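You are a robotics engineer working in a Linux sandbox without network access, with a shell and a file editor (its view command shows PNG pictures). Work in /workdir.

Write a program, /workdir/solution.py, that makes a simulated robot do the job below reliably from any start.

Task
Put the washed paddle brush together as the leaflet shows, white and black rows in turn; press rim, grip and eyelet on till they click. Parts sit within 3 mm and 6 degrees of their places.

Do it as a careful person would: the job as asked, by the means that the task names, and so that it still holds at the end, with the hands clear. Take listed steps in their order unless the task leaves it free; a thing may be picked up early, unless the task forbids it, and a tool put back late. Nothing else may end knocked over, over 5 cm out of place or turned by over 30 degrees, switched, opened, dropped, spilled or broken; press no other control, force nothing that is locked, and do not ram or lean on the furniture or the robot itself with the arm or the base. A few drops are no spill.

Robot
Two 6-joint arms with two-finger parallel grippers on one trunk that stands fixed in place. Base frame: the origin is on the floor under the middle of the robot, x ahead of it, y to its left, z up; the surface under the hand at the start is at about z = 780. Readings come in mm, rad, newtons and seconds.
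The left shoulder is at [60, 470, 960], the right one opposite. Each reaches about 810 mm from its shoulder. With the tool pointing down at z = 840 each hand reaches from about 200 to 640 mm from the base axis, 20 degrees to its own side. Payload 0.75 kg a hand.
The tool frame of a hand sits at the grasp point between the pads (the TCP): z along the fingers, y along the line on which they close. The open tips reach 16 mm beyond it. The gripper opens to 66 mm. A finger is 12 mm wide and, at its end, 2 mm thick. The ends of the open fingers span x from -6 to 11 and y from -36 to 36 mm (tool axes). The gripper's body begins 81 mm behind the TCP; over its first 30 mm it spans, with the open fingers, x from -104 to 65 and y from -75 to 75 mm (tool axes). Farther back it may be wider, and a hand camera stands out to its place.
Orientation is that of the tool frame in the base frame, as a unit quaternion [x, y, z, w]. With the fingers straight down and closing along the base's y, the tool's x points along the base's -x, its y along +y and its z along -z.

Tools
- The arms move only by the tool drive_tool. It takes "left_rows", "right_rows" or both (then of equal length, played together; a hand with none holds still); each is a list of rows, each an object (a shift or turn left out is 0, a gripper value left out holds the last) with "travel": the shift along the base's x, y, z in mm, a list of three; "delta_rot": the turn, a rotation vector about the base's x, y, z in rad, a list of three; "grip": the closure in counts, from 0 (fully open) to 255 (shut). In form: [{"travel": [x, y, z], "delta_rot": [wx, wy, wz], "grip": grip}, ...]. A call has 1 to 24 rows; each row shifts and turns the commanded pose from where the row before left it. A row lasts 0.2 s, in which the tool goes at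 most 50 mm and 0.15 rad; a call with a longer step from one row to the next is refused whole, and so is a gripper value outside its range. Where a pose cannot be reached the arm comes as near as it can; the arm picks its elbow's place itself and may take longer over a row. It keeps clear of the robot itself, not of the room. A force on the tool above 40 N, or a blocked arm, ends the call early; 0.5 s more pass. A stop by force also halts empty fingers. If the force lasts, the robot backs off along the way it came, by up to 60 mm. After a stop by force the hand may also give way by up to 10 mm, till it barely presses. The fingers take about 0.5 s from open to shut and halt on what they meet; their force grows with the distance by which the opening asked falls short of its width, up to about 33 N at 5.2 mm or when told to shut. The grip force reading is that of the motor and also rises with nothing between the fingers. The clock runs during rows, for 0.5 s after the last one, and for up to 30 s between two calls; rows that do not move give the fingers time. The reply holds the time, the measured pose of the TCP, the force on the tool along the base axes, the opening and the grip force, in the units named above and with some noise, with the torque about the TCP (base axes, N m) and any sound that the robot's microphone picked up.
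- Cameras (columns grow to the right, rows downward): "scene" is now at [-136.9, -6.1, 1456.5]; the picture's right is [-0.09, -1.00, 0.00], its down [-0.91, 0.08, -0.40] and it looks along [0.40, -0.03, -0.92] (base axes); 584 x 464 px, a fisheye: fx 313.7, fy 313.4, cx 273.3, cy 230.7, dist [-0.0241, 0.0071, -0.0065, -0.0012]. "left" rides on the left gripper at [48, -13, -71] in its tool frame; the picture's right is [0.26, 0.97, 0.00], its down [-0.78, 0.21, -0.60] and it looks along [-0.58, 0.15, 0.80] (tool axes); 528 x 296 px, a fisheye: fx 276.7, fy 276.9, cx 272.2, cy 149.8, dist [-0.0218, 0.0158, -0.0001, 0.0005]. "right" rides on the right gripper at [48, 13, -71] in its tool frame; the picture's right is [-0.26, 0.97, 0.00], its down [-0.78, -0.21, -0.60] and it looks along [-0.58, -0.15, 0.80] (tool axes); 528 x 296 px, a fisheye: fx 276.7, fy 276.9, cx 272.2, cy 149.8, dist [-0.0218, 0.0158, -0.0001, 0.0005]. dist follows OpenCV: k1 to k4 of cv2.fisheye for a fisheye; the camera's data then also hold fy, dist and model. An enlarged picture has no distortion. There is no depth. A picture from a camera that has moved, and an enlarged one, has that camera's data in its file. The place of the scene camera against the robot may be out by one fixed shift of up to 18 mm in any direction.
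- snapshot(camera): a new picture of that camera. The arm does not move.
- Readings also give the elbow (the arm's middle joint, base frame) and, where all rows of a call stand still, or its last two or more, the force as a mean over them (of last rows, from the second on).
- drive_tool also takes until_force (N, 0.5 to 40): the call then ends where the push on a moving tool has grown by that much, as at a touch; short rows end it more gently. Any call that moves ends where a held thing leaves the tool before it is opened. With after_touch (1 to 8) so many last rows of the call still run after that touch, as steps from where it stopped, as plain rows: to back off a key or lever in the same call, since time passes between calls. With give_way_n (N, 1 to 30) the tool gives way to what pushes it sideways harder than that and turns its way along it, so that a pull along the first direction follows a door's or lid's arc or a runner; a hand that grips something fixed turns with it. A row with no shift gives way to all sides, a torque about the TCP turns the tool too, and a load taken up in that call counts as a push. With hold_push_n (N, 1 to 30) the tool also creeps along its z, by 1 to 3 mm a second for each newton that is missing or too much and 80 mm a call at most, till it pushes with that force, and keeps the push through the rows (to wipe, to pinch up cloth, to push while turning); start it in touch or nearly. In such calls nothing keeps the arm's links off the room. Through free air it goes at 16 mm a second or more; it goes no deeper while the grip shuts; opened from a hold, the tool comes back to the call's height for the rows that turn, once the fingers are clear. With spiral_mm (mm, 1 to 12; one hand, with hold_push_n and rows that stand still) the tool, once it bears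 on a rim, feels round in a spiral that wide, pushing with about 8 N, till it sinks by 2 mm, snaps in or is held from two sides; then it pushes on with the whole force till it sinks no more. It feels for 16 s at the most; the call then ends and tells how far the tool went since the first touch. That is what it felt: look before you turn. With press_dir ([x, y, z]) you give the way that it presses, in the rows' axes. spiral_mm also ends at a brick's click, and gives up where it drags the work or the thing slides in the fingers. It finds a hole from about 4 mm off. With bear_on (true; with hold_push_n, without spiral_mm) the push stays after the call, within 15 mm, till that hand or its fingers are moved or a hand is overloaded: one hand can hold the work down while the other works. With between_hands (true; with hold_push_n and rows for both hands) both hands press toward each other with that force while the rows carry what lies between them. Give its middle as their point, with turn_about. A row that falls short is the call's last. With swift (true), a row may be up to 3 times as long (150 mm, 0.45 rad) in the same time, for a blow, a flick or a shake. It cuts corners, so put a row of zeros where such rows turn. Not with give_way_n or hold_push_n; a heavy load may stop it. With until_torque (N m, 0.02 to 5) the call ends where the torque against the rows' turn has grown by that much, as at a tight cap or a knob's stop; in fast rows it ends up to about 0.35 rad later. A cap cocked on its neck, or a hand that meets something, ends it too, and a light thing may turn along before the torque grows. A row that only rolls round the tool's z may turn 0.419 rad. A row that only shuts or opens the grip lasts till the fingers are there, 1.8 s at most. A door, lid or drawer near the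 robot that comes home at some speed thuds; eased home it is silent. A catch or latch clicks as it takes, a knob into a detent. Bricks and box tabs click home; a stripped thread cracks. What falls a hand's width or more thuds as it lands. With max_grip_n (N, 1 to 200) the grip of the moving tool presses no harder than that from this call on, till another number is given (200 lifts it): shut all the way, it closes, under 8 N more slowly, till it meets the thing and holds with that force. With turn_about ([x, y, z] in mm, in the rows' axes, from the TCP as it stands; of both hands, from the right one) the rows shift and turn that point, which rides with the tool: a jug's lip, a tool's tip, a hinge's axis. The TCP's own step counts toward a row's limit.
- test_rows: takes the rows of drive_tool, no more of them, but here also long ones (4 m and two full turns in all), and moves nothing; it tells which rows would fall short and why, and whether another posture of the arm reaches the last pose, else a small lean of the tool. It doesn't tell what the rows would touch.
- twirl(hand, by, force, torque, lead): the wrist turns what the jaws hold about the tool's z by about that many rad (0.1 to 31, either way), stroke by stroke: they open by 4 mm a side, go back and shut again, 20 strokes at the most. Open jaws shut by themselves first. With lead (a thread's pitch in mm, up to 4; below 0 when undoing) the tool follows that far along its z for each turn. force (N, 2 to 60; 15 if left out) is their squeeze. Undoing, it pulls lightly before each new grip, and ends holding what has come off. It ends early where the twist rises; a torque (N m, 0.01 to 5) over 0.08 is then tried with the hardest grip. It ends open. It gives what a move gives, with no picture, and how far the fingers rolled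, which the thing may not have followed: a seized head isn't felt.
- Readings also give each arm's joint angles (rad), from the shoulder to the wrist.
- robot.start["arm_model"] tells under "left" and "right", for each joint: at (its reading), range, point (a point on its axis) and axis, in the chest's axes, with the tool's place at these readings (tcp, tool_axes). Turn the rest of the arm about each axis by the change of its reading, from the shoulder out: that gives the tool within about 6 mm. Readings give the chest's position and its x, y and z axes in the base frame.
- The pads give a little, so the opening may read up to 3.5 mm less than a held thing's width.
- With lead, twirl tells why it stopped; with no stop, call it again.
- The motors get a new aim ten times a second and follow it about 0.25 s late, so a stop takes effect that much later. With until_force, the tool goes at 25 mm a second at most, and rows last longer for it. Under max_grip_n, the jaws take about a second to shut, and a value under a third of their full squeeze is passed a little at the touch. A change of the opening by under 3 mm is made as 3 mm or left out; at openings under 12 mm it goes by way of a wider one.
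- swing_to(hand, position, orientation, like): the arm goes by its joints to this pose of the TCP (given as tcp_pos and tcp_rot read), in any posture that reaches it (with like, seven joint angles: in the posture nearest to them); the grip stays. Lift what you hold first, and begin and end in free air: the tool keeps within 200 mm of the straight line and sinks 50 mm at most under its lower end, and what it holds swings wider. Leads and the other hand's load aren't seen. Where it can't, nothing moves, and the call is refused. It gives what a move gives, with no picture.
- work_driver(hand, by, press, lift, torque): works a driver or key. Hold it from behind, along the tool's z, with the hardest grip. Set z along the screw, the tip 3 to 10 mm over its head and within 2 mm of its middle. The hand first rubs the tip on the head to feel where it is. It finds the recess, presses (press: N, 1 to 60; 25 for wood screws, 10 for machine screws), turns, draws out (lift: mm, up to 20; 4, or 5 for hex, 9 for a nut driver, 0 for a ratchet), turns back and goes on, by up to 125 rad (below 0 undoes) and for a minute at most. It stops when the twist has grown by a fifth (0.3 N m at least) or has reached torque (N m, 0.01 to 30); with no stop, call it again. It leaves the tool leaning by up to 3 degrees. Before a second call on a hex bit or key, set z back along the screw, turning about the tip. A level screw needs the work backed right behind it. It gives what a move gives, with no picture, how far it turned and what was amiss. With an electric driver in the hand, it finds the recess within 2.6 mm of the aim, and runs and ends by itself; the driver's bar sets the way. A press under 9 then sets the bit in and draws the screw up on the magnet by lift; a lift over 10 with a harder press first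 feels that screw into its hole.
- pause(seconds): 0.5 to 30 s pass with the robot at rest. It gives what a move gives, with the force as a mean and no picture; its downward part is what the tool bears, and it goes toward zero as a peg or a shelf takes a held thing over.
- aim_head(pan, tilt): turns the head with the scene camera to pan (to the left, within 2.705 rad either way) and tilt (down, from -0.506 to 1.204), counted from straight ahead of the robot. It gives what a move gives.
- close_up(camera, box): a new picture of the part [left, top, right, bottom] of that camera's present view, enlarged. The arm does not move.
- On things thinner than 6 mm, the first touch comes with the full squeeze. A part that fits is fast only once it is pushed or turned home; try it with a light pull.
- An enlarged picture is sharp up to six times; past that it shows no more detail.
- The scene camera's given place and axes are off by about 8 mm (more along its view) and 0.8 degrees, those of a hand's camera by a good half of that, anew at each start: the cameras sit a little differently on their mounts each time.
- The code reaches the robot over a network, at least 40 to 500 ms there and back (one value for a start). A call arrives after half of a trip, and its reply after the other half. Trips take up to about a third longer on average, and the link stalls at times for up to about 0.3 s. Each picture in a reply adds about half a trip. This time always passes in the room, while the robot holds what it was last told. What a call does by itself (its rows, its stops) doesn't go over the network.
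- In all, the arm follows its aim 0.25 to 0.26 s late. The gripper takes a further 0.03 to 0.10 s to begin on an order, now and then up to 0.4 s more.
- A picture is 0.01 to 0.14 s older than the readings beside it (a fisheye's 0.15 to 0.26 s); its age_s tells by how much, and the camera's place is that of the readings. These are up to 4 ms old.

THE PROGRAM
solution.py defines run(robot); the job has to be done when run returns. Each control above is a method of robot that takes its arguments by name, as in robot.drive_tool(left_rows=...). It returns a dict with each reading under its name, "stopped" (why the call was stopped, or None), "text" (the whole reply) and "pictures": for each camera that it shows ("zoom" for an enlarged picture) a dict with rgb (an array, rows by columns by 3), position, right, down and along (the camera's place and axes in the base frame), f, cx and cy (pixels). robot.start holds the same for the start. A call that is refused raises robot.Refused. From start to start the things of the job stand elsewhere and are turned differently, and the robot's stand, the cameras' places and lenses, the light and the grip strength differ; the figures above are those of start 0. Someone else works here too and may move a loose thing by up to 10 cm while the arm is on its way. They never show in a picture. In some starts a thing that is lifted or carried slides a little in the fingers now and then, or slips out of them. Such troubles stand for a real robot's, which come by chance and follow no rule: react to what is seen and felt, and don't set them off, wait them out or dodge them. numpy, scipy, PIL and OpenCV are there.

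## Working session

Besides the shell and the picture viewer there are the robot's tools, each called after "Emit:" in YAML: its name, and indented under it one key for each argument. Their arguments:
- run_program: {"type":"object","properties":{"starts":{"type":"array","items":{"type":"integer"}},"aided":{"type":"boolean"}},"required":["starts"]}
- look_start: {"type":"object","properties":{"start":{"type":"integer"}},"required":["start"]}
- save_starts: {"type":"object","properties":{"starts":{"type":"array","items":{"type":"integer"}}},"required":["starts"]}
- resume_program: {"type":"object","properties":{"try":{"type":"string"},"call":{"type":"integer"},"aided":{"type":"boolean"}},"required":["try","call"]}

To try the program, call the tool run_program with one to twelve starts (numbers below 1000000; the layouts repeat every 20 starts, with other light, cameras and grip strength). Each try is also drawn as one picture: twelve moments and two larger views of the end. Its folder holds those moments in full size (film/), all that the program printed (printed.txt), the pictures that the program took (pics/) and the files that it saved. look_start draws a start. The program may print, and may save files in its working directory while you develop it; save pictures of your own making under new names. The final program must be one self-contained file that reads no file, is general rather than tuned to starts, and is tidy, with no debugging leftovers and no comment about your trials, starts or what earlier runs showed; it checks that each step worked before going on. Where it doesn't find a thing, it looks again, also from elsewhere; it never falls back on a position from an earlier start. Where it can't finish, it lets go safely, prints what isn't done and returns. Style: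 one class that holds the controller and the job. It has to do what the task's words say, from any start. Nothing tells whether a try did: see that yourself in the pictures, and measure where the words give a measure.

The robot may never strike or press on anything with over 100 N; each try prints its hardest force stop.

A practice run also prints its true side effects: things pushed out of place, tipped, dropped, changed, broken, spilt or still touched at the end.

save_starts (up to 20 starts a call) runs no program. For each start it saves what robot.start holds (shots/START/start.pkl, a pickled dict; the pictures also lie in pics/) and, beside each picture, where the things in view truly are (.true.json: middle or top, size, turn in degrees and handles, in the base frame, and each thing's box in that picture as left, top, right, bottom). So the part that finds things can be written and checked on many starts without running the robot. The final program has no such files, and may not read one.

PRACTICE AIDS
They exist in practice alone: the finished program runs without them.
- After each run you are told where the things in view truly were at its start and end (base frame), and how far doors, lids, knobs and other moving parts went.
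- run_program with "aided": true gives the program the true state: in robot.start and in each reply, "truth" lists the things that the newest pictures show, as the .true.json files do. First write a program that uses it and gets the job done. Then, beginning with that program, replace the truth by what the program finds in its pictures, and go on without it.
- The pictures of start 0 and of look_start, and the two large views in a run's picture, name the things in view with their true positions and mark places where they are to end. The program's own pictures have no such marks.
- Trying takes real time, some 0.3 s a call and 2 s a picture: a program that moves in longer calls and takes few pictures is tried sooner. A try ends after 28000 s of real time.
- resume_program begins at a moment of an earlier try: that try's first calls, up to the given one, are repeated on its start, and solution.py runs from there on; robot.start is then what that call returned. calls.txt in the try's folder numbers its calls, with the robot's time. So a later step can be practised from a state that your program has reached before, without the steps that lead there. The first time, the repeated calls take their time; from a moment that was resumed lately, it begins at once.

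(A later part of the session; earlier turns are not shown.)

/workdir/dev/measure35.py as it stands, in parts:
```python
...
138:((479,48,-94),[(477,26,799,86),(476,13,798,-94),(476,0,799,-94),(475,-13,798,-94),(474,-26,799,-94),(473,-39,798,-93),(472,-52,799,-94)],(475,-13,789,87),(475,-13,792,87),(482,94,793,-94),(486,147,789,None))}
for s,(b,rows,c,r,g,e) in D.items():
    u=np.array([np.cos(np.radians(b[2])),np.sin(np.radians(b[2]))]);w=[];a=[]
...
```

View /workdir/v/a.png

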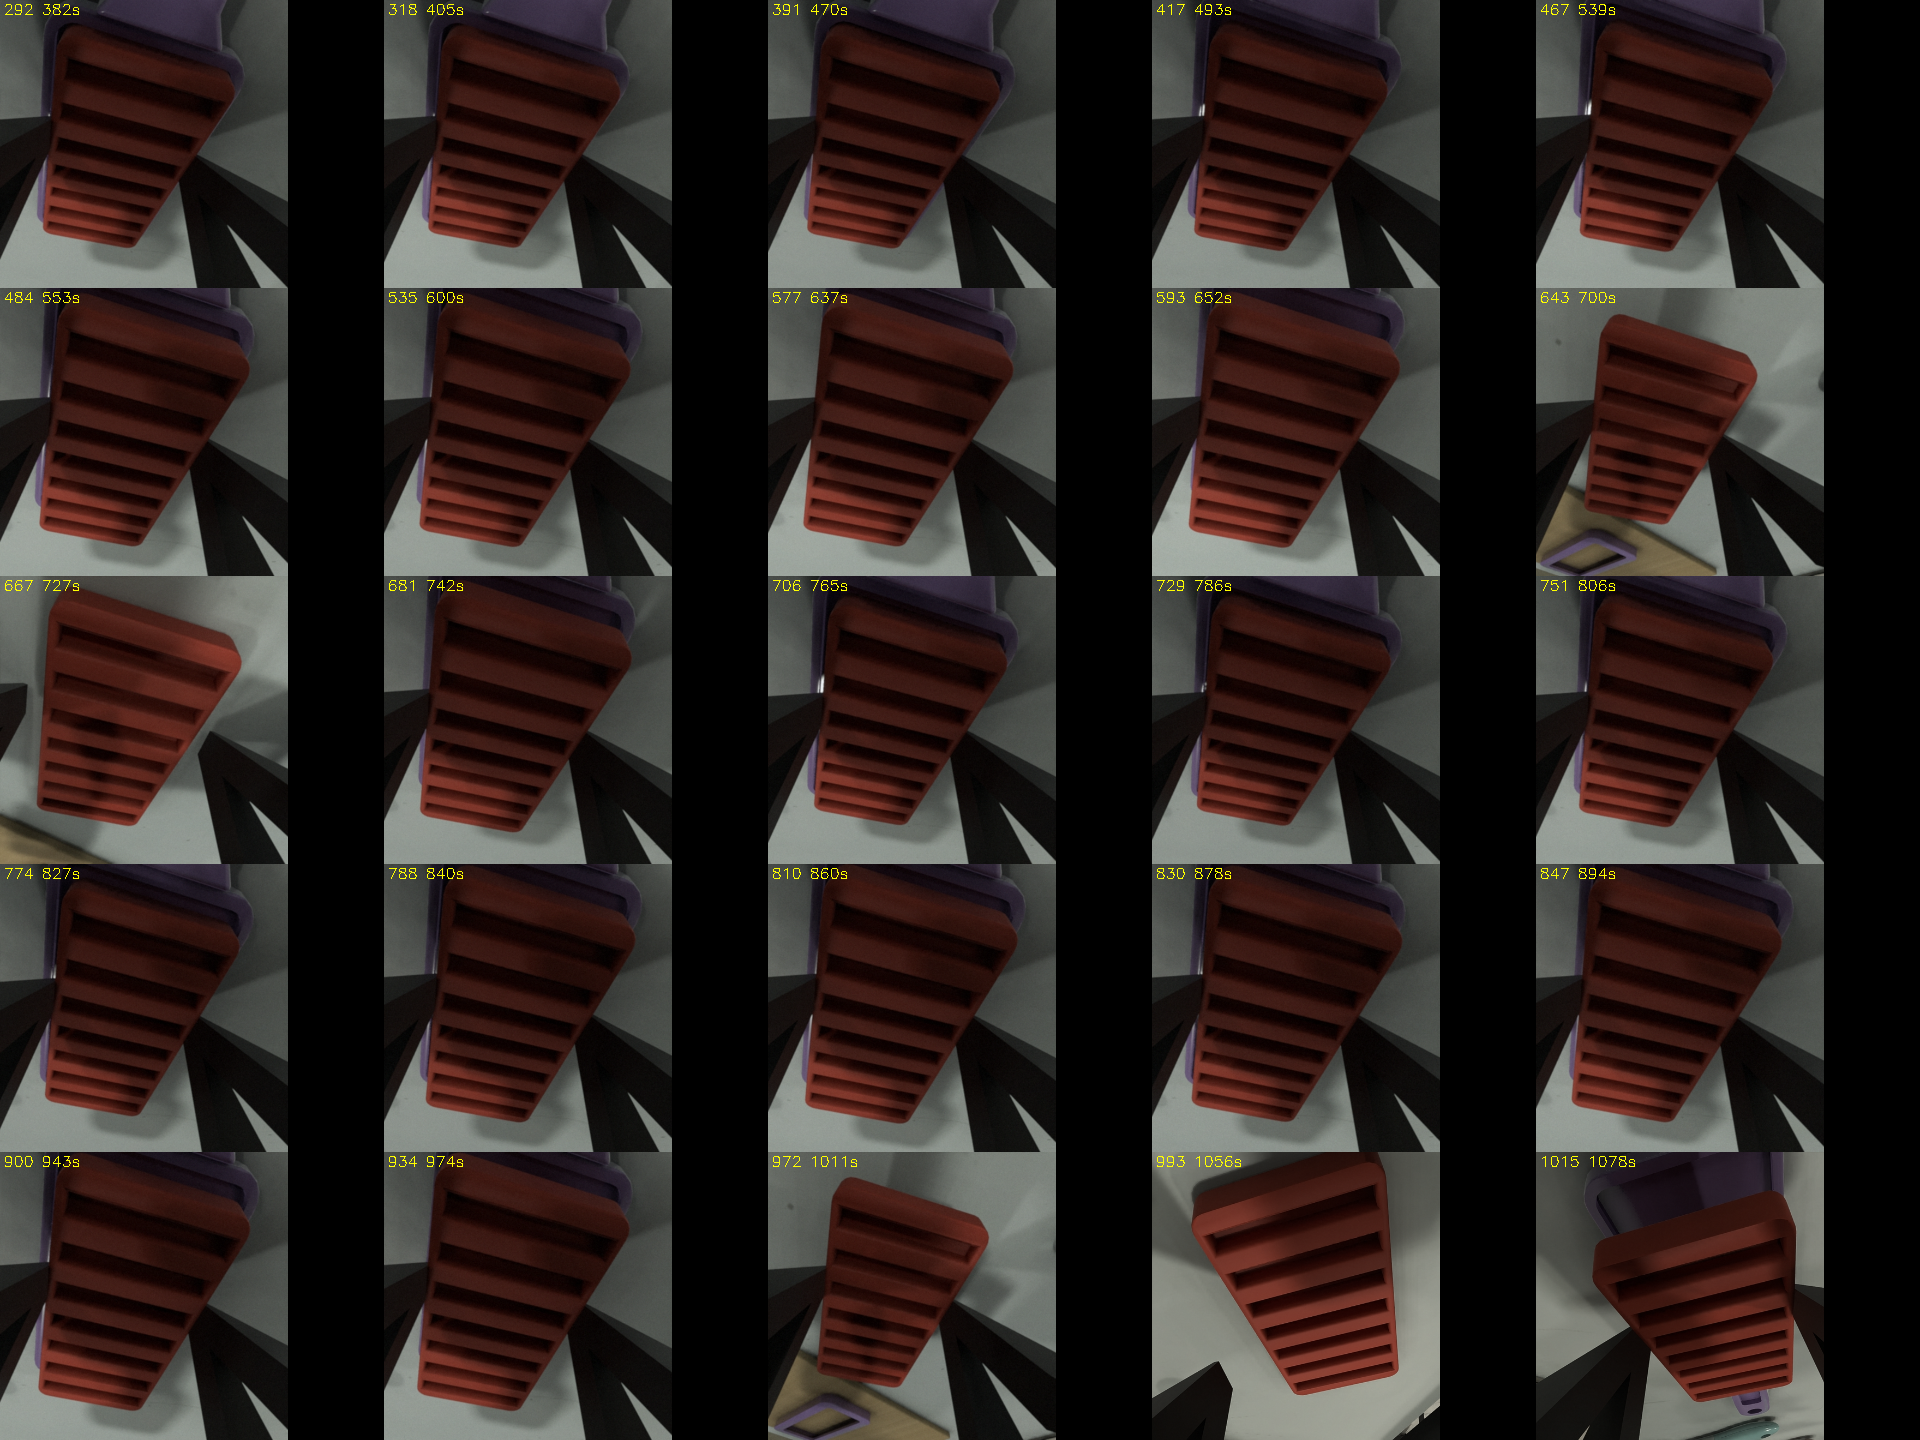

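Emit:
run_program:
  starts: [122,123,126,127,131,133,135,137]

```text
start 122: the program ran to its end; ended at 1468 s after 999 calls; force stops 0; side effects: none; picture: runs/036_start122/film.png
truly, at the start (base frame, mm): paddle brush body middle [461.0, -112.0, 785.0], turned -98.0 degrees; pin row middle [323.0, 222.0, 803.0], turned -76.0 degrees; bristle row middle [349.0, 117.0, 802.0], turned -76.0 degrees; pin row middle [330.0, 196.0, 803.0], turned -76.0 degrees; bristle row middle [355.0, 91.0, 802.0], turned -76.0 degrees; pin row middle [336.0, 170.0, 803.0], turned -76.0 degrees; bristle row middle [362.0, 65.0, 802.0], turned -76.0 degrees; pin row middle [343.0, 144.0, 803.0], turned -76.0 degrees; slotted cushion middle [404.0, -150.0, 790.0], turned -4.0 degrees; brush rim middle [418.0, -335.0, 793.0], turned -90.0 degrees; handle grip middle [298.0, -155.0, 786.0], turned -179.0 degrees; drying rack middle [343.0, 144.0, 788.0], turned -76.0 degrees; brush parts board middle [430.0, -335.0, 787.0], turned -90.0 degrees; brush leaflet middle [696.0, -145.0, 913.0], turned -92.0 degrees; hairbrush middle [624.0, 190.0, 796.0], turned 1.0 degrees; hair clump middle [696.0, 192.0, 814.0]
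truly, at the end (base frame, mm): paddle brush body middle [456.0, 152.0, 785.0], turned -93.0 degrees; pin row middle [455.0, 131.0, 799.0], turned -92.0 degrees; bristle row middle [454.0, 118.0, 798.0], turned 88.0 degrees; pin row middle [454.0, 105.0, 799.0], turned -92.0 degrees; bristle row middle [453.0, 92.0, 798.0], turned -92.0 degrees; pin row middle [452.0, 79.0, 799.0], turned 88.0 degrees; bristle row middle [452.0, 66.0, 798.0], turned -92.0 degrees; pin row middle [452.0, 52.0, 799.0], turned -93.0 degrees; slotted cushion middle [453.0, 91.0, 789.0], turned 88.0 degrees; brush rim middle [453.0, 91.0, 792.0], turned -93.0 degrees; handle grip middle [458.0, 198.0, 793.0], turned -93.0 degrees; hanging eyelet middle [461.0, 251.0, 789.0], turned 133.0 degrees; brush parts board middle [430.0, -335.0, 787.0], turned -90.0 degrees; drying rack middle [343.0, 144.0, 788.0], turned -76.0 degrees; tail comb middle [295.0, -720.0, 759.0], turned -82.0 degrees; sideboard top drawer middle [442.0, 303.0, 640.0], slid to 0.0 (shut 0.0, open 400.0)
truly, parts that move: sideboard top drawer slides from 0 (shut) to 400 (open) mm: 0 at the start, 0 to 0 on the way, 0 at the end; sideboard right door turns from 0 (shut) to 88 (open) degrees: 0 at the start, 0 to 0 on the way, 0 at the end
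The brush is put together; rim, grip and eyelet have clicked home.

start 123: the program ran to its end; ended at 1273 s after 842 calls; force stops 0; side effects: none; picture: runs/036_start123/film.png
truly, at the start (base frame, mm): paddle brush body middle [405.0, 46.0, 785.0], turned -103.0 degrees; pin row middle [335.0, 377.0, 803.0], turned -91.0 degrees; bristle row middle [332.0, 269.0, 802.0], turned -91.0 degrees; pin row middle [334.0, 350.0, 803.0], turned -91.0 degrees; bristle row middle [331.0, 242.0, 802.0], turned -91.0 degrees; pin row middle [333.0, 323.0, 803.0], turned -91.0 degrees; bristle row middle [331.0, 215.0, 802.0], turned -91.0 degrees; pin row middle [333.0, 296.0, 803.0], turned -91.0 degrees; slotted cushion middle [307.0, -20.0, 785.0], turned 73.0 degrees; brush rim middle [368.0, -185.0, 793.0], turned -90.0 degrees; handle grip middle [228.0, -252.0, 786.0], turned -34.0 degrees; hanging eyelet middle [283.0, -113.0, 796.0], turned -145.0 degrees; brush parts board middle [380.0, -185.0, 787.0], turned -90.0 degrees; brush leaflet middle [641.0, 13.0, 913.0], turned -86.0 degrees; drying rack middle [333.0, 296.0, 788.0], turned -91.0 degrees
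truly, at the end (base frame, mm): paddle brush body middle [401.0, 46.0, 785.0], turned -106.0 degrees; pin row middle [395.0, 24.0, 799.0], turned 74.0 degrees; bristle row middle [391.0, 12.0, 798.0], turned 74.0 degrees; pin row middle [387.0, 0.0, 799.0], turned -106.0 degrees; bristle row middle [384.0, -13.0, 798.0], turned -106.0 degrees; pin row middle [380.0, -25.0, 799.0], turned 74.0 degrees; bristle row middle [377.0, -38.0, 798.0], turned 74.0 degrees; pin row middle [374.0, -50.0, 799.0], turned 74.0 degrees; slotted cushion middle [384.0, -13.0, 789.0], turned 74.0 degrees; brush rim middle [384.0, -13.0, 792.0], turned -106.0 degrees; handle grip middle [414.0, 90.0, 793.0], turned 74.0 degrees; hanging eyelet middle [428.0, 141.0, 789.0], turned -161.0 degrees; drying rack middle [333.0, 296.0, 788.0], turned -92.0 degrees; tail comb middle [245.0, -570.0, 759.0], turned -82.0 degrees; brush parts board middle [380.0, -185.0, 787.0], turned -90.0 degrees; hairbrush middle [563.0, 486.0, 796.0], turned 9.0 degrees
The brush is put together; rim, grip and eyelet have clicked home.

start 126: the program ran to its end; ended at 1176 s after 1003 calls; force stops 0; side effects: none; picture: runs/036_start126/film.png
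truly, at the start (base frame, mm): paddle brush body middle [510.0, 55.0, 785.0], turned -90.0 degrees; pin row middle [378.0, 377.0, 803.0], turned -84.0 degrees; bristle row middle [389.0, 269.0, 802.0], turned -84.0 degrees; pin row middle [381.0, 350.0, 803.0], turned -84.0 degrees; bristle row middle [391.0, 242.0, 802.0], turned -84.0 degrees; pin row middle [383.0, 323.0, 803.0], turned -84.0 degrees; bristle row middle [394.0, 215.0, 802.0], turned -84.0 degrees; pin row middle [386.0, 296.0, 803.0], turned -84.0 degrees; slotted cushion middle [425.0, 104.0, 785.0], turned 103.0 degrees; brush rim middle [468.0, -188.0, 793.0], turned -91.0 degrees; handle grip middle [581.0, -73.0, 786.0], turned 18.0 degrees; brush parts board middle [480.0, -188.0, 787.0], turned -91.0 degrees; drying rack middle [386.0, 296.0, 788.0], turned -84.0 degrees; brush leaflet middle [762.0, 4.0, 913.0], turned -97.0 degrees
truly, at the end (base frame, mm): paddle brush body middle [353.0, 37.0, 785.0], turned -77.0 degrees; pin row middle [358.0, 16.0, 799.0], turned -78.0 degrees; bristle row middle [361.0, 3.0, 798.0], turned -78.0 degrees; pin row middle [363.0, -10.0, 799.0], turned -78.0 degrees; bristle row middle [366.0, -23.0, 798.0], turned -78.0 degrees; pin row middle [369.0, -35.0, 799.0], turned -78.0 degrees; bristle row middle [372.0, -48.0, 798.0], turned -78.0 degrees; pin row middle [375.0, -61.0, 799.0], turned 102.0 degrees; slotted cushion middle [367.0, -23.0, 789.0], turned 103.0 degrees; brush rim middle [367.0, -23.0, 792.0], turned -77.0 degrees; handle grip middle [343.0, 82.0, 793.0], turned 103.0 degrees; hanging eyelet middle [332.0, 134.0, 789.0], turned -140.0 degrees; drying rack middle [388.0, 296.0, 788.0], turned -84.0 degrees; tail comb middle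 [345.0, -570.0, 759.0], turned -82.0 degrees; brush parts board middle [480.0, -188.0, 787.0], turned -91.0 degrees; sideboard top drawer middle [492.0, 452.0, 640.0], slid to 0.0 (shut 0.0, open 400.0)
truly, parts that move: sideboard top drawer slides from 0 (shut) to 400 (open) mm: 0 at the start, 0 to 0 on the way, 0 at the end; sideboard right door turns from 0 (shut) to 88 (open) degrees: 0 at the start, 0 to 0 on the way, 0 at the end
The brush is put together; rim, grip and eyelet have clicked home.

start 127: the program ran to its end; ended at 1128 s after 907 calls; force stops 0; side effects: none; picture: runs/036_start127/film.png
truly, at the start (base frame, mm): paddle brush body middle [438.0, -124.0, 785.0], turned -105.0 degrees; pin row middle [308.0, 219.0, 803.0], turned -91.0 degrees; bristle row middle [305.0, 111.0, 802.0], turned -91.0 degrees; pin row middle [307.0, 192.0, 803.0], turned -91.0 degrees; bristle row middle [305.0, 84.0, 802.0], turned -91.0 degrees; pin row middle [307.0, 165.0, 803.0], turned -91.0 degrees; bristle row middle [304.0, 57.0, 802.0], turned -91.0 degrees; pin row middle [306.0, 138.0, 803.0], turned -91.0 degrees; slotted cushion middle [472.0, -170.0, 789.0], turned -101.0 degrees; brush rim middle [369.0, -348.0, 793.0], turned -94.0 degrees; handle grip middle [272.0, -197.0, 786.0], turned 153.0 degrees; hanging eyelet middle [410.0, -246.0, 788.0], turned 11.0 degrees; drying rack middle [306.0, 138.0, 788.0], turned -91.0 degrees; brush parts board middle [381.0, -349.0, 787.0], turned -94.0 degrees; brush leaflet middle [642.0, -109.0, 913.0], turned -84.0 degrees; hairbrush middle [574.0, 190.0, 796.0], turned 1.0 degrees
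truly, at the end (base frame, mm): paddle brush body middle [407.0, -56.0, 785.0], turned 95.0 degrees; pin row middle [404.0, -34.0, 799.0], turned -85.0 degrees; bristle row middle [403.0, -21.0, 798.0], turned -85.0 degrees; pin row middle [402.0, -8.0, 799.0], turned 95.0 degrees; bristle row middle [401.0, 5.0, 798.0], turned -85.0 degrees; pin row middle [400.0, 18.0, 799.0], turned 95.0 degrees; bristle row middle [399.0, 31.0, 798.0], turned -85.0 degrees; pin row middle [398.0, 44.0, 799.0], turned 96.0 degrees; slotted cushion middle [401.0, 5.0, 789.0], turned 95.0 degrees; brush rim middle [401.0, 5.0, 792.0], turned -85.0 degrees; handle grip middle [411.0, -102.0, 793.0], turned 96.0 degrees; hanging eyelet middle [416.0, -155.0, 789.0], turned -124.0 degrees; brush parts board middle [378.0, -347.0, 787.0], turned -94.0 degrees; tail comb middle [245.0, -720.0, 759.0], turned -82.0 degrees; drying rack middle [308.0, 138.0, 788.0], turned -91.0 degrees; hairbrush middle [563.0, 336.0, 796.0], turned 9.0 degrees
The brush is put together; rim, grip and eyelet have clicked home.

start 131: the program ran to its end; ended at 1295 s after 794 calls; force stops 0; side effects: none; picture: runs/036_start131/film.png
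truly, at the start (base frame, mm): paddle brush body middle [467.0, -75.0, 785.0], turned -88.0 degrees; pin row middle [354.0, 209.0, 803.0], turned -101.0 degrees; bristle row middle [333.0, 103.0, 802.0], turned -101.0 degrees; pin row middle [349.0, 182.0, 803.0], turned -101.0 degrees; bristle row middle [328.0, 76.0, 802.0], turned -101.0 degrees; pin row middle [343.0, 156.0, 803.0], turned -101.0 degrees; bristle row middle [323.0, 50.0, 802.0], turned -101.0 degrees; pin row middle [338.0, 129.0, 803.0], turned -101.0 degrees; slotted cushion middle [520.0, 18.0, 785.0], turned -107.0 degrees; brush rim middle [417.0, -331.0, 793.0], turned -91.0 degrees; handle grip middle [534.0, -122.0, 786.0], turned -72.0 degrees; drying rack middle [338.0, 129.0, 788.0], turned -101.0 degrees; brush parts board middle [429.0, -331.0, 787.0], turned -91.0 degrees; brush leaflet middle [690.0, -120.0, 913.0], turned -95.0 degrees
truly, at the end (base frame, mm): paddle brush body middle [372.0, -80.0, 785.0], turned 153.0 degrees; pin row middle [352.0, -70.0, 799.0], turned -27.0 degrees; bristle row middle [340.0, -64.0, 798.0], turned -27.0 degrees; pin row middle [329.0, -58.0, 799.0], turned -27.0 degrees; bristle row middle [317.0, -52.0, 798.0], turned -28.0 degrees; pin row middle [306.0, -46.0, 799.0], turned -27.0 degrees; bristle row middle [294.0, -40.0, 798.0], turned -27.0 degrees; pin row middle [283.0, -34.0, 799.0], turned -28.0 degrees; slotted cushion middle [317.0, -52.0, 789.0], turned -27.0 degrees; brush rim middle [318.0, -52.0, 792.0], turned -28.0 degrees; handle grip middle [413.0, -101.0, 793.0], turned 153.0 degrees; hanging eyelet middle [460.0, -126.0, 789.0], turned 29.0 degrees; brush parts board middle [429.0, -331.0, 787.0], turned -91.0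 degrees; drying rack middle [337.0, 130.0, 788.0], turned -101.0 degrees; tail comb middle [295.0, -720.0, 759.0], turned -82.0 degrees; sideboard top drawer middle [442.0, 302.0, 640.0], slid to 0.0 (shut 0.0, open 400.0)
truly, parts that move: sideboard top drawer slides from 0 (shut) to 400 (open) mm: 0 at the start, 0 to 0 on the way, 0 at the end; sideboard right door turns from 0 (shut) to 88 (open) degrees: 0 at the start, 0 to 0 on the way, 0 at the end
The brush is put together; rim, grip and eyelet have clicked home.

start 133: the program ran to its end; ended at 1213 s after 863 calls; force stops 0; side effects: none; picture: runs/036_start133/film.png
truly, at the start (base frame, mm): paddle brush body middle [599.0, 19.0, 785.0], turned -91.0 degrees; pin row middle [459.0, 319.0, 803.0], turned -90.0 degrees; bristle row middle [458.0, 211.0, 802.0], turned -90.0 degrees; pin row middle [459.0, 292.0, 803.0], turned -90.0 degrees; bristle row middle [458.0, 184.0, 802.0], turned -90.0 degrees; pin row middle [459.0, 265.0, 803.0], turned -90.0 degrees; bristle row middle [458.0, 157.0, 802.0], turned -90.0 degrees; pin row middle [459.0, 238.0, 803.0], turned -90.0 degrees; slotted cushion middle [456.0, 33.0, 785.0], turned -59.0 degrees; brush rim middle [515.0, -234.0, 793.0], turned -90.0 degrees; handle grip middle [396.0, -330.0, 786.0], turned -178.0 degrees; hanging eyelet middle [611.0, -293.0, 796.0], turned 11.0 degrees; drying rack middle [459.0, 238.0, 788.0], turned -90.0 degrees; brush parts board middle [527.0, -234.0, 787.0], turned -90.0 degrees
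truly, at the end (base frame, mm): paddle brush body middle [465.0, 451.0, 785.0], turned 28.0 degrees; pin row middle [484.0, 461.0, 799.0], turned -152.0 degrees; bristle row middle [496.0, 468.0, 798.0], turned -152.0 degrees; pin row middle [507.0, 474.0, 799.0], turned -152.0 degrees; bristle row middle [519.0, 480.0, 798.0], turned -152.0 degrees; pin row middle [530.0, 486.0, 799.0], turned -152.0 degrees; bristle row middle [542.0, 492.0, 798.0], turned 28.0 degrees; pin row middle [553.0, 498.0, 799.0], turned 28.0 degrees; slotted cushion middle [519.0, 480.0, 789.0], turned -152.0 degrees; brush rim middle [519.0, 480.0, 792.0], turned 28.0 degrees; handle grip middle [424.0, 430.0, 793.0], turned 28.0 degrees; hanging eyelet middle [378.0, 404.0, 789.0], turned 47.0 degrees; tail comb middle [395.0, -620.0, 759.0], turned -82.0 degrees; drying rack middle [458.0, 239.0, 788.0], turned -91.0 degrees; brush parts board middle [527.0, -234.0, 787.0], turned -90.0 degrees
truly, parts that move: sideboard top drawer slides from 0 (shut) to 400 (open) mm: 0 at the start, 0 to 0 on the way, 0 at the end; sideboard right door turns from 0 (shut) to 88 (open) degrees: 0 at the start, 0 to 0 on the way, 0 at the end
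The brush is put together; rim, grip and eyelet have clicked home.

start 135: the program ran to its end; ended at 1158 s after 888 calls; force stops 0; side effects: none; picture: runs/036_start135/film.png
truly, at the start (base frame, mm): paddle brush body middle [387.0, -105.0, 785.0], turned -77.0 degrees; pin row middle [281.0, 215.0, 803.0], turned -76.0 degrees; bristle row middle [307.0, 111.0, 802.0], turned -76.0 degrees; pin row middle [287.0, 189.0, 803.0], turned -76.0 degrees; bristle row middle [313.0, 85.0, 802.0], turned -76.0 degrees; pin row middle [294.0, 163.0, 803.0], turned -76.0 degrees; bristle row middle [320.0, 58.0, 802.0], turned -76.0 degrees; pin row middle [300.0, 137.0, 803.0], turned -76.0 degrees; slotted cushion middle [455.0, -287.0, 793.0], turned 34.0 degrees; brush rim middle [362.0, -345.0, 793.0], turned -87.0 degrees; handle grip middle [504.0, -421.0, 786.0], turned 3.0 degrees; hanging eyelet middle [239.0, -172.0, 788.0], turned -134.0 degrees; drying rack middle [300.0, 137.0, 788.0], turned -76.0 degrees; brush parts board middle [374.0, -344.0, 787.0], turned -87.0 degrees; hairbrush middle [574.0, 190.0, 796.0], turned 1.0 degrees; brush leaflet middle [646.0, -172.0, 913.0], turned -91.0 degrees
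truly, at the end (base frame, mm): paddle brush body middle [315.0, -124.0, 785.0], turned 90.0 degrees; pin row middle [315.0, -102.0, 799.0], turned -91.0 degrees; bristle row middle [315.0, -89.0, 798.0], turned 90.0 degrees; pin row middle [315.0, -76.0, 799.0], turned -91.0 degrees; bristle row middle [315.0, -63.0, 798.0], turned -91.0 degrees; pin row middle [315.0, -50.0, 799.0], turned 89.0 degrees; bristle row middle [315.0, -37.0, 798.0], turned 89.0 degrees; pin row middle [315.0, -24.0, 799.0], turned -91.0 degrees; slotted cushion middle [315.0, -63.0, 789.0], turned 89.0 degrees; brush rim middle [315.0, -63.0, 792.0], turned -90.0 degrees; handle grip middle [314.0, -170.0, 793.0], turned -90.0 degrees; hanging eyelet middle [314.0, -223.0, 789.0], turned 106.0 degrees; brush parts board middle [371.0, -342.0, 787.0], turned -87.0 degrees; drying rack middle [301.0, 136.0, 788.0], turned -76.0 degrees; tail comb middle [245.0, -720.0, 759.0], turned -82.0 degrees; hairbrush middle [563.0, 336.0, 796.0], turned 9.0 degrees
truly, parts that move: sideboard right door turns from 0 (shut) to 88 (open) degrees: 0 at the start, 0 to 0 on the way, 0 at the end
883 s: the rim has moved
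The brush is put together; rim, grip and eyelet have clicked home.

start 137: the program ran to its end; ended at 1396 s after 1095 calls; force stops 0; side effects: none; picture: runs/036_start137/film.png
truly, at the start (base frame, mm): paddle brush body middle [458.0, -37.0, 785.0], turned -91.0 degrees; pin row middle [368.0, 259.0, 803.0], turned -102.0 degrees; bristle row middle [345.0, 153.0, 802.0], turned -102.0 degrees; pin row middle [362.0, 232.0, 803.0], turned -102.0 degrees; bristle row middle [340.0, 126.0, 802.0], turned -102.0 degrees; pin row middle [357.0, 206.0, 803.0], turned -102.0 degrees; bristle row middle [334.0, 100.0, 802.0], turned -102.0 degrees; pin row middle [351.0, 179.0, 803.0], turned -102.0 degrees; slotted cushion middle [504.0, -65.0, 790.0], turned -119.0 degrees; brush rim middle [415.0, -273.0, 793.0], turned -93.0 degrees; handle grip middle [300.0, -238.0, 792.0], turned 164.0 degrees; hanging eyelet middle [475.0, -301.0, 796.0], turned 119.0 degrees; brush parts board middle [427.0, -274.0, 787.0], turned -93.0 degrees; drying rack middle [351.0, 179.0, 788.0], turned -102.0 degrees; brush leaflet middle [693.0, -132.0, 913.0], turned -96.0 degrees; hairbrush middle [624.0, 240.0, 796.0], turned 1.0 degrees
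truly, at the end (base frame, mm): paddle brush body middle [424.0, -66.0, 785.0], turned 92.0 degrees; pin row middle [423.0, -44.0, 799.0], turned -89.0 degrees; bristle row middle [423.0, -31.0, 798.0], turned -89.0 degrees; pin row middle [423.0, -18.0, 799.0], turned -89.0 degrees; bristle row middle [422.0, -5.0, 798.0], turned -89.0 degrees; pin row middle [422.0, 8.0, 799.0], turned -89.0 degrees; bristle row middle [422.0, 21.0, 798.0], turned 91.0 degrees; pin row middle [422.0, 34.0, 799.0], turned -89.0 degrees; slotted cushion middle [422.0, -5.0, 789.0], turned -89.0 degrees; brush rim middle [423.0, -5.0, 792.0], turned 92.0 degrees; handle grip middle [425.0, -112.0, 793.0], turned 92.0 degrees; hanging eyelet middle [427.0, -165.0, 789.0], turned 89.0 degrees; brush parts board middle [427.0, -274.0, 787.0], turned -93.0 degrees; drying rack middle [352.0, 181.0, 788.0], turned -102.0 degrees; tail comb middle [295.0, -670.0, 759.0], turned -82.0 degrees; sideboard top drawer middle [442.0, 352.0, 640.0], slid to 0.0 (shut 0.0, open 400.0)
truly, parts that move: sideboard top drawer slides from 0 (shut) to 400 (open) mm: 0 at the start, 0 to 0 on the way, 0 at the end; sideboard right door turns from 0 (shut) to 88 (open) degrees: 0 at the start, 0 to 0 on the way, 0 at the end
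The brush is put together; rim, grip and eyelet have clicked home.
```

```bash
cd /workdir && python3 - <<'E'
src=open('dev/measure35.py').read()
tail=src[src.index('for s,(b,rows'):]
import numpy as np
D={
122:((456,152,-93),[(455,131,799,-92),(454,118,798,88),(454,105,799,-92),(453,92,798,-92),(452,79,799,88),(452,66,798,-92),(452,52,799,-93)],(453,91,789,88),(453,91,792,-93),(458,198,793,-93),(461,251,789,None)),
123:((401,46,-106),[(395,24,799,74),(391,12,798,74),(387,0,799,-106),(384,-13,798,-106),(380,-25,799,74),(377,-38,798,74),(374,-50,799,74)],(384,-13,789,74),(384,-13,792,-106),(414,90,793,74),(428,141,789,None)),
126:((353,37,-77),[(358,16,799,-78),(361,3,798,-78),(363,-10,799,-78),(366,-23,798,-78),(369,-35,799,-78),(372,-48,798,-78),(375,-61,799,102)],(367,-23,789,103),(367,-23,792,-77),(343,82,793,103),(332,134,789,None)),
127:((407,-56,95),[(404,-34,799,-85),(403,-21,798,-85),(402,-8,799,95),(401,5,798,-85),(400,18,799,95),(399,31,798,-85),(398,44,799,96)],(401,5,789,95),(401,5,792,-85),(411,-102,793,96),(416,-155,789,None)),
131:((372,-80,153),[(352,-70,799,-27),(340,-64,798,-27),(329,-58,799,-27),(317,-52,798,-28),(306,-46,799,-27),(294,-40,798,-27),(283,-34,799,-28)],(317,-52,789,-27),(318,-52,792,-28),(413,-101,793,153),(460,-126,789,None)),
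133:((465,451,28),[(484,461,799,-152),(496,468,798,-152),(507,474,799,-152),(519,480,798,-152),(530,486,799,-152),(542,492,798,28),(553,498,799,28)],(519,480,789,-152),(519,480,792,28),(424,430,793,28),(378,404,789,None)),
135:((315,-124,90),[(315,-102,799,-91),(315,-89,798,90),(315,-76,799,-91),(315,-63,798,-91),(315,-50,799,89),(315,-37,798,89),(315,-24,799,-91)],(315,-63,789,89),(315,-63,792,-90),(314,-170,793,-90),(314,-223,789,None)),
137:((424,-66,92),[(423,-44,799,-89),(423,-31,798,-89),(423,-18,799,-89),(422,-5,798,-89),(422,8,799,-89),(422,21,798,91),(422,34,799,-89)],(422,-5,789,-89),(423,-5,792,92),(425,-112,793,92),(427,-165,789,None))}
exec(tail)
import cv2,glob
ims=[]
for d in sorted(glob.glob('runs/03[56]_start*')):
    im=cv2.imread(sorted(glob.glob(d+'/film/*.png'))[-1]); h,w=im.shape[:2]
    im=cv2.resize(im[int(h*.2):int(h*.75),:],(480,210)); cv2.putText(im,d.split('start')[1],(3,14),0,.5,(0,255,255),1); ims.append(im)
cv2.imwrite('v/a.png',np.vstack([np.hstack(ims[i:i+4]) for i in range(0,20,4)]))
E
cmp solution.py runs/036_start137/solution.py && cmp solution.py runs/035_start104/solution.py && echo same; grep -n "print(" solution.py; grep -n "^class \|^def run" solution.py; grep -nE "#|\"\"\"" solution.py | grep -iE "start [0-9]|trial|earlier run|debug|todo"
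```

```text
122 worst mm 1.4  deg 1
123 worst mm 1.3  deg 0
126 worst mm 1.4  deg 1
127 worst mm 1.3  deg 1
131 worst mm 1.3  deg 1
133 worst mm 1.0  deg 0
135 worst mm 1.0  deg 1
137 worst mm 1.6  deg 1
same
946:def footprint(thing, grow=0.0):
1442:            cv2.fillConvexPoly(ground, footprint(other, 20), 1)
1491:        outline = footprint(thing, 5)
1493:                 if other is not thing and cv2.intersectConvexConvex(outline, footprint(other))[0] > 0]
1494:        if under == ["board"] and inset(footprint(self.board), thing) > 8:
1606:            on_board = thing in self.parts and inset(footprint(self.board), thing) > 0
1625:                cv2.fillConvexPoly(self.bare, footprint(thing, 8), 1)
1637:                cv2.fillConvexPoly(room, footprint(other), 0)
2066:        print(f"{self.reply['time_s']:.0f} s: {trouble}")
2100:            print(f"Giving up: {trouble}. Not fitted: {', '.join(part.name for part in self.parts)}.")
2102:            print("The brush is put together; rim, grip and eyelet have clicked home.")
2106:            print(f"The hands could not be taken clear: {trouble}.")
1043:class BrushAssembler:
2109:def run(robot):
```

View /workdir/v/a.png

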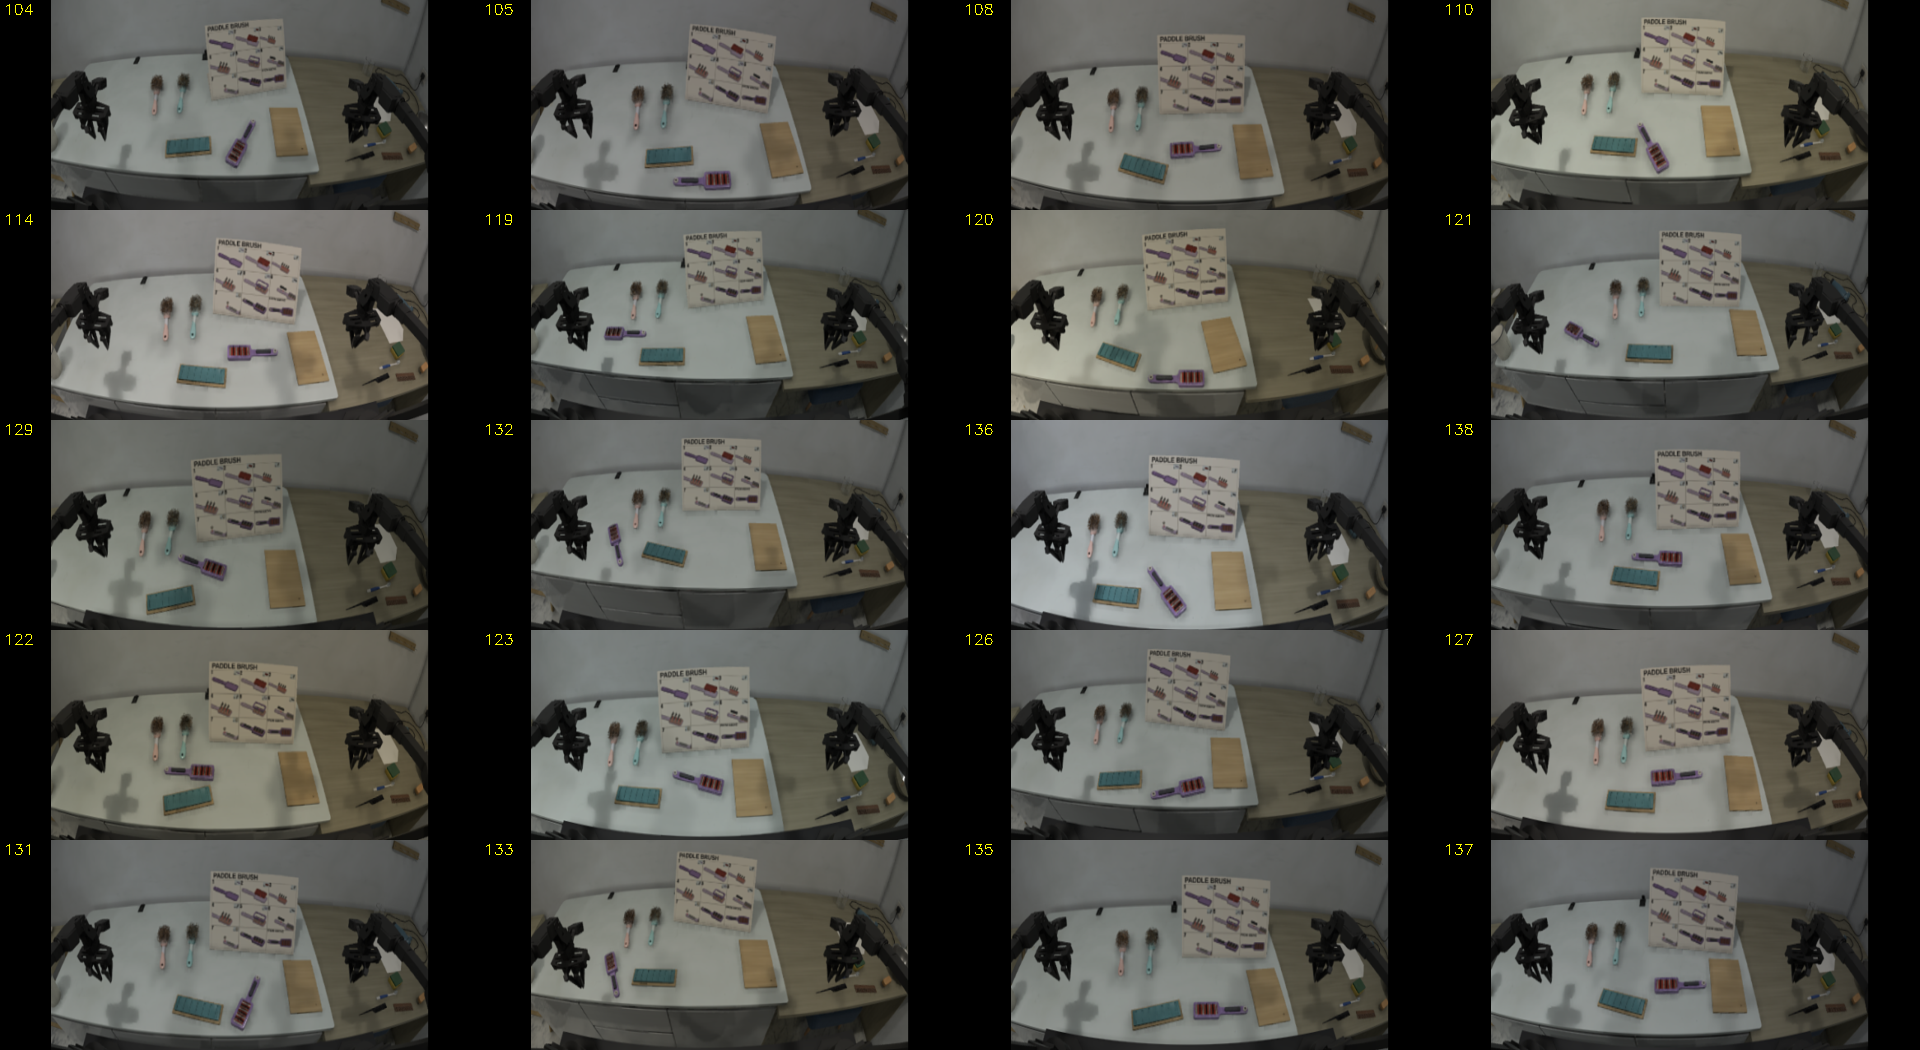

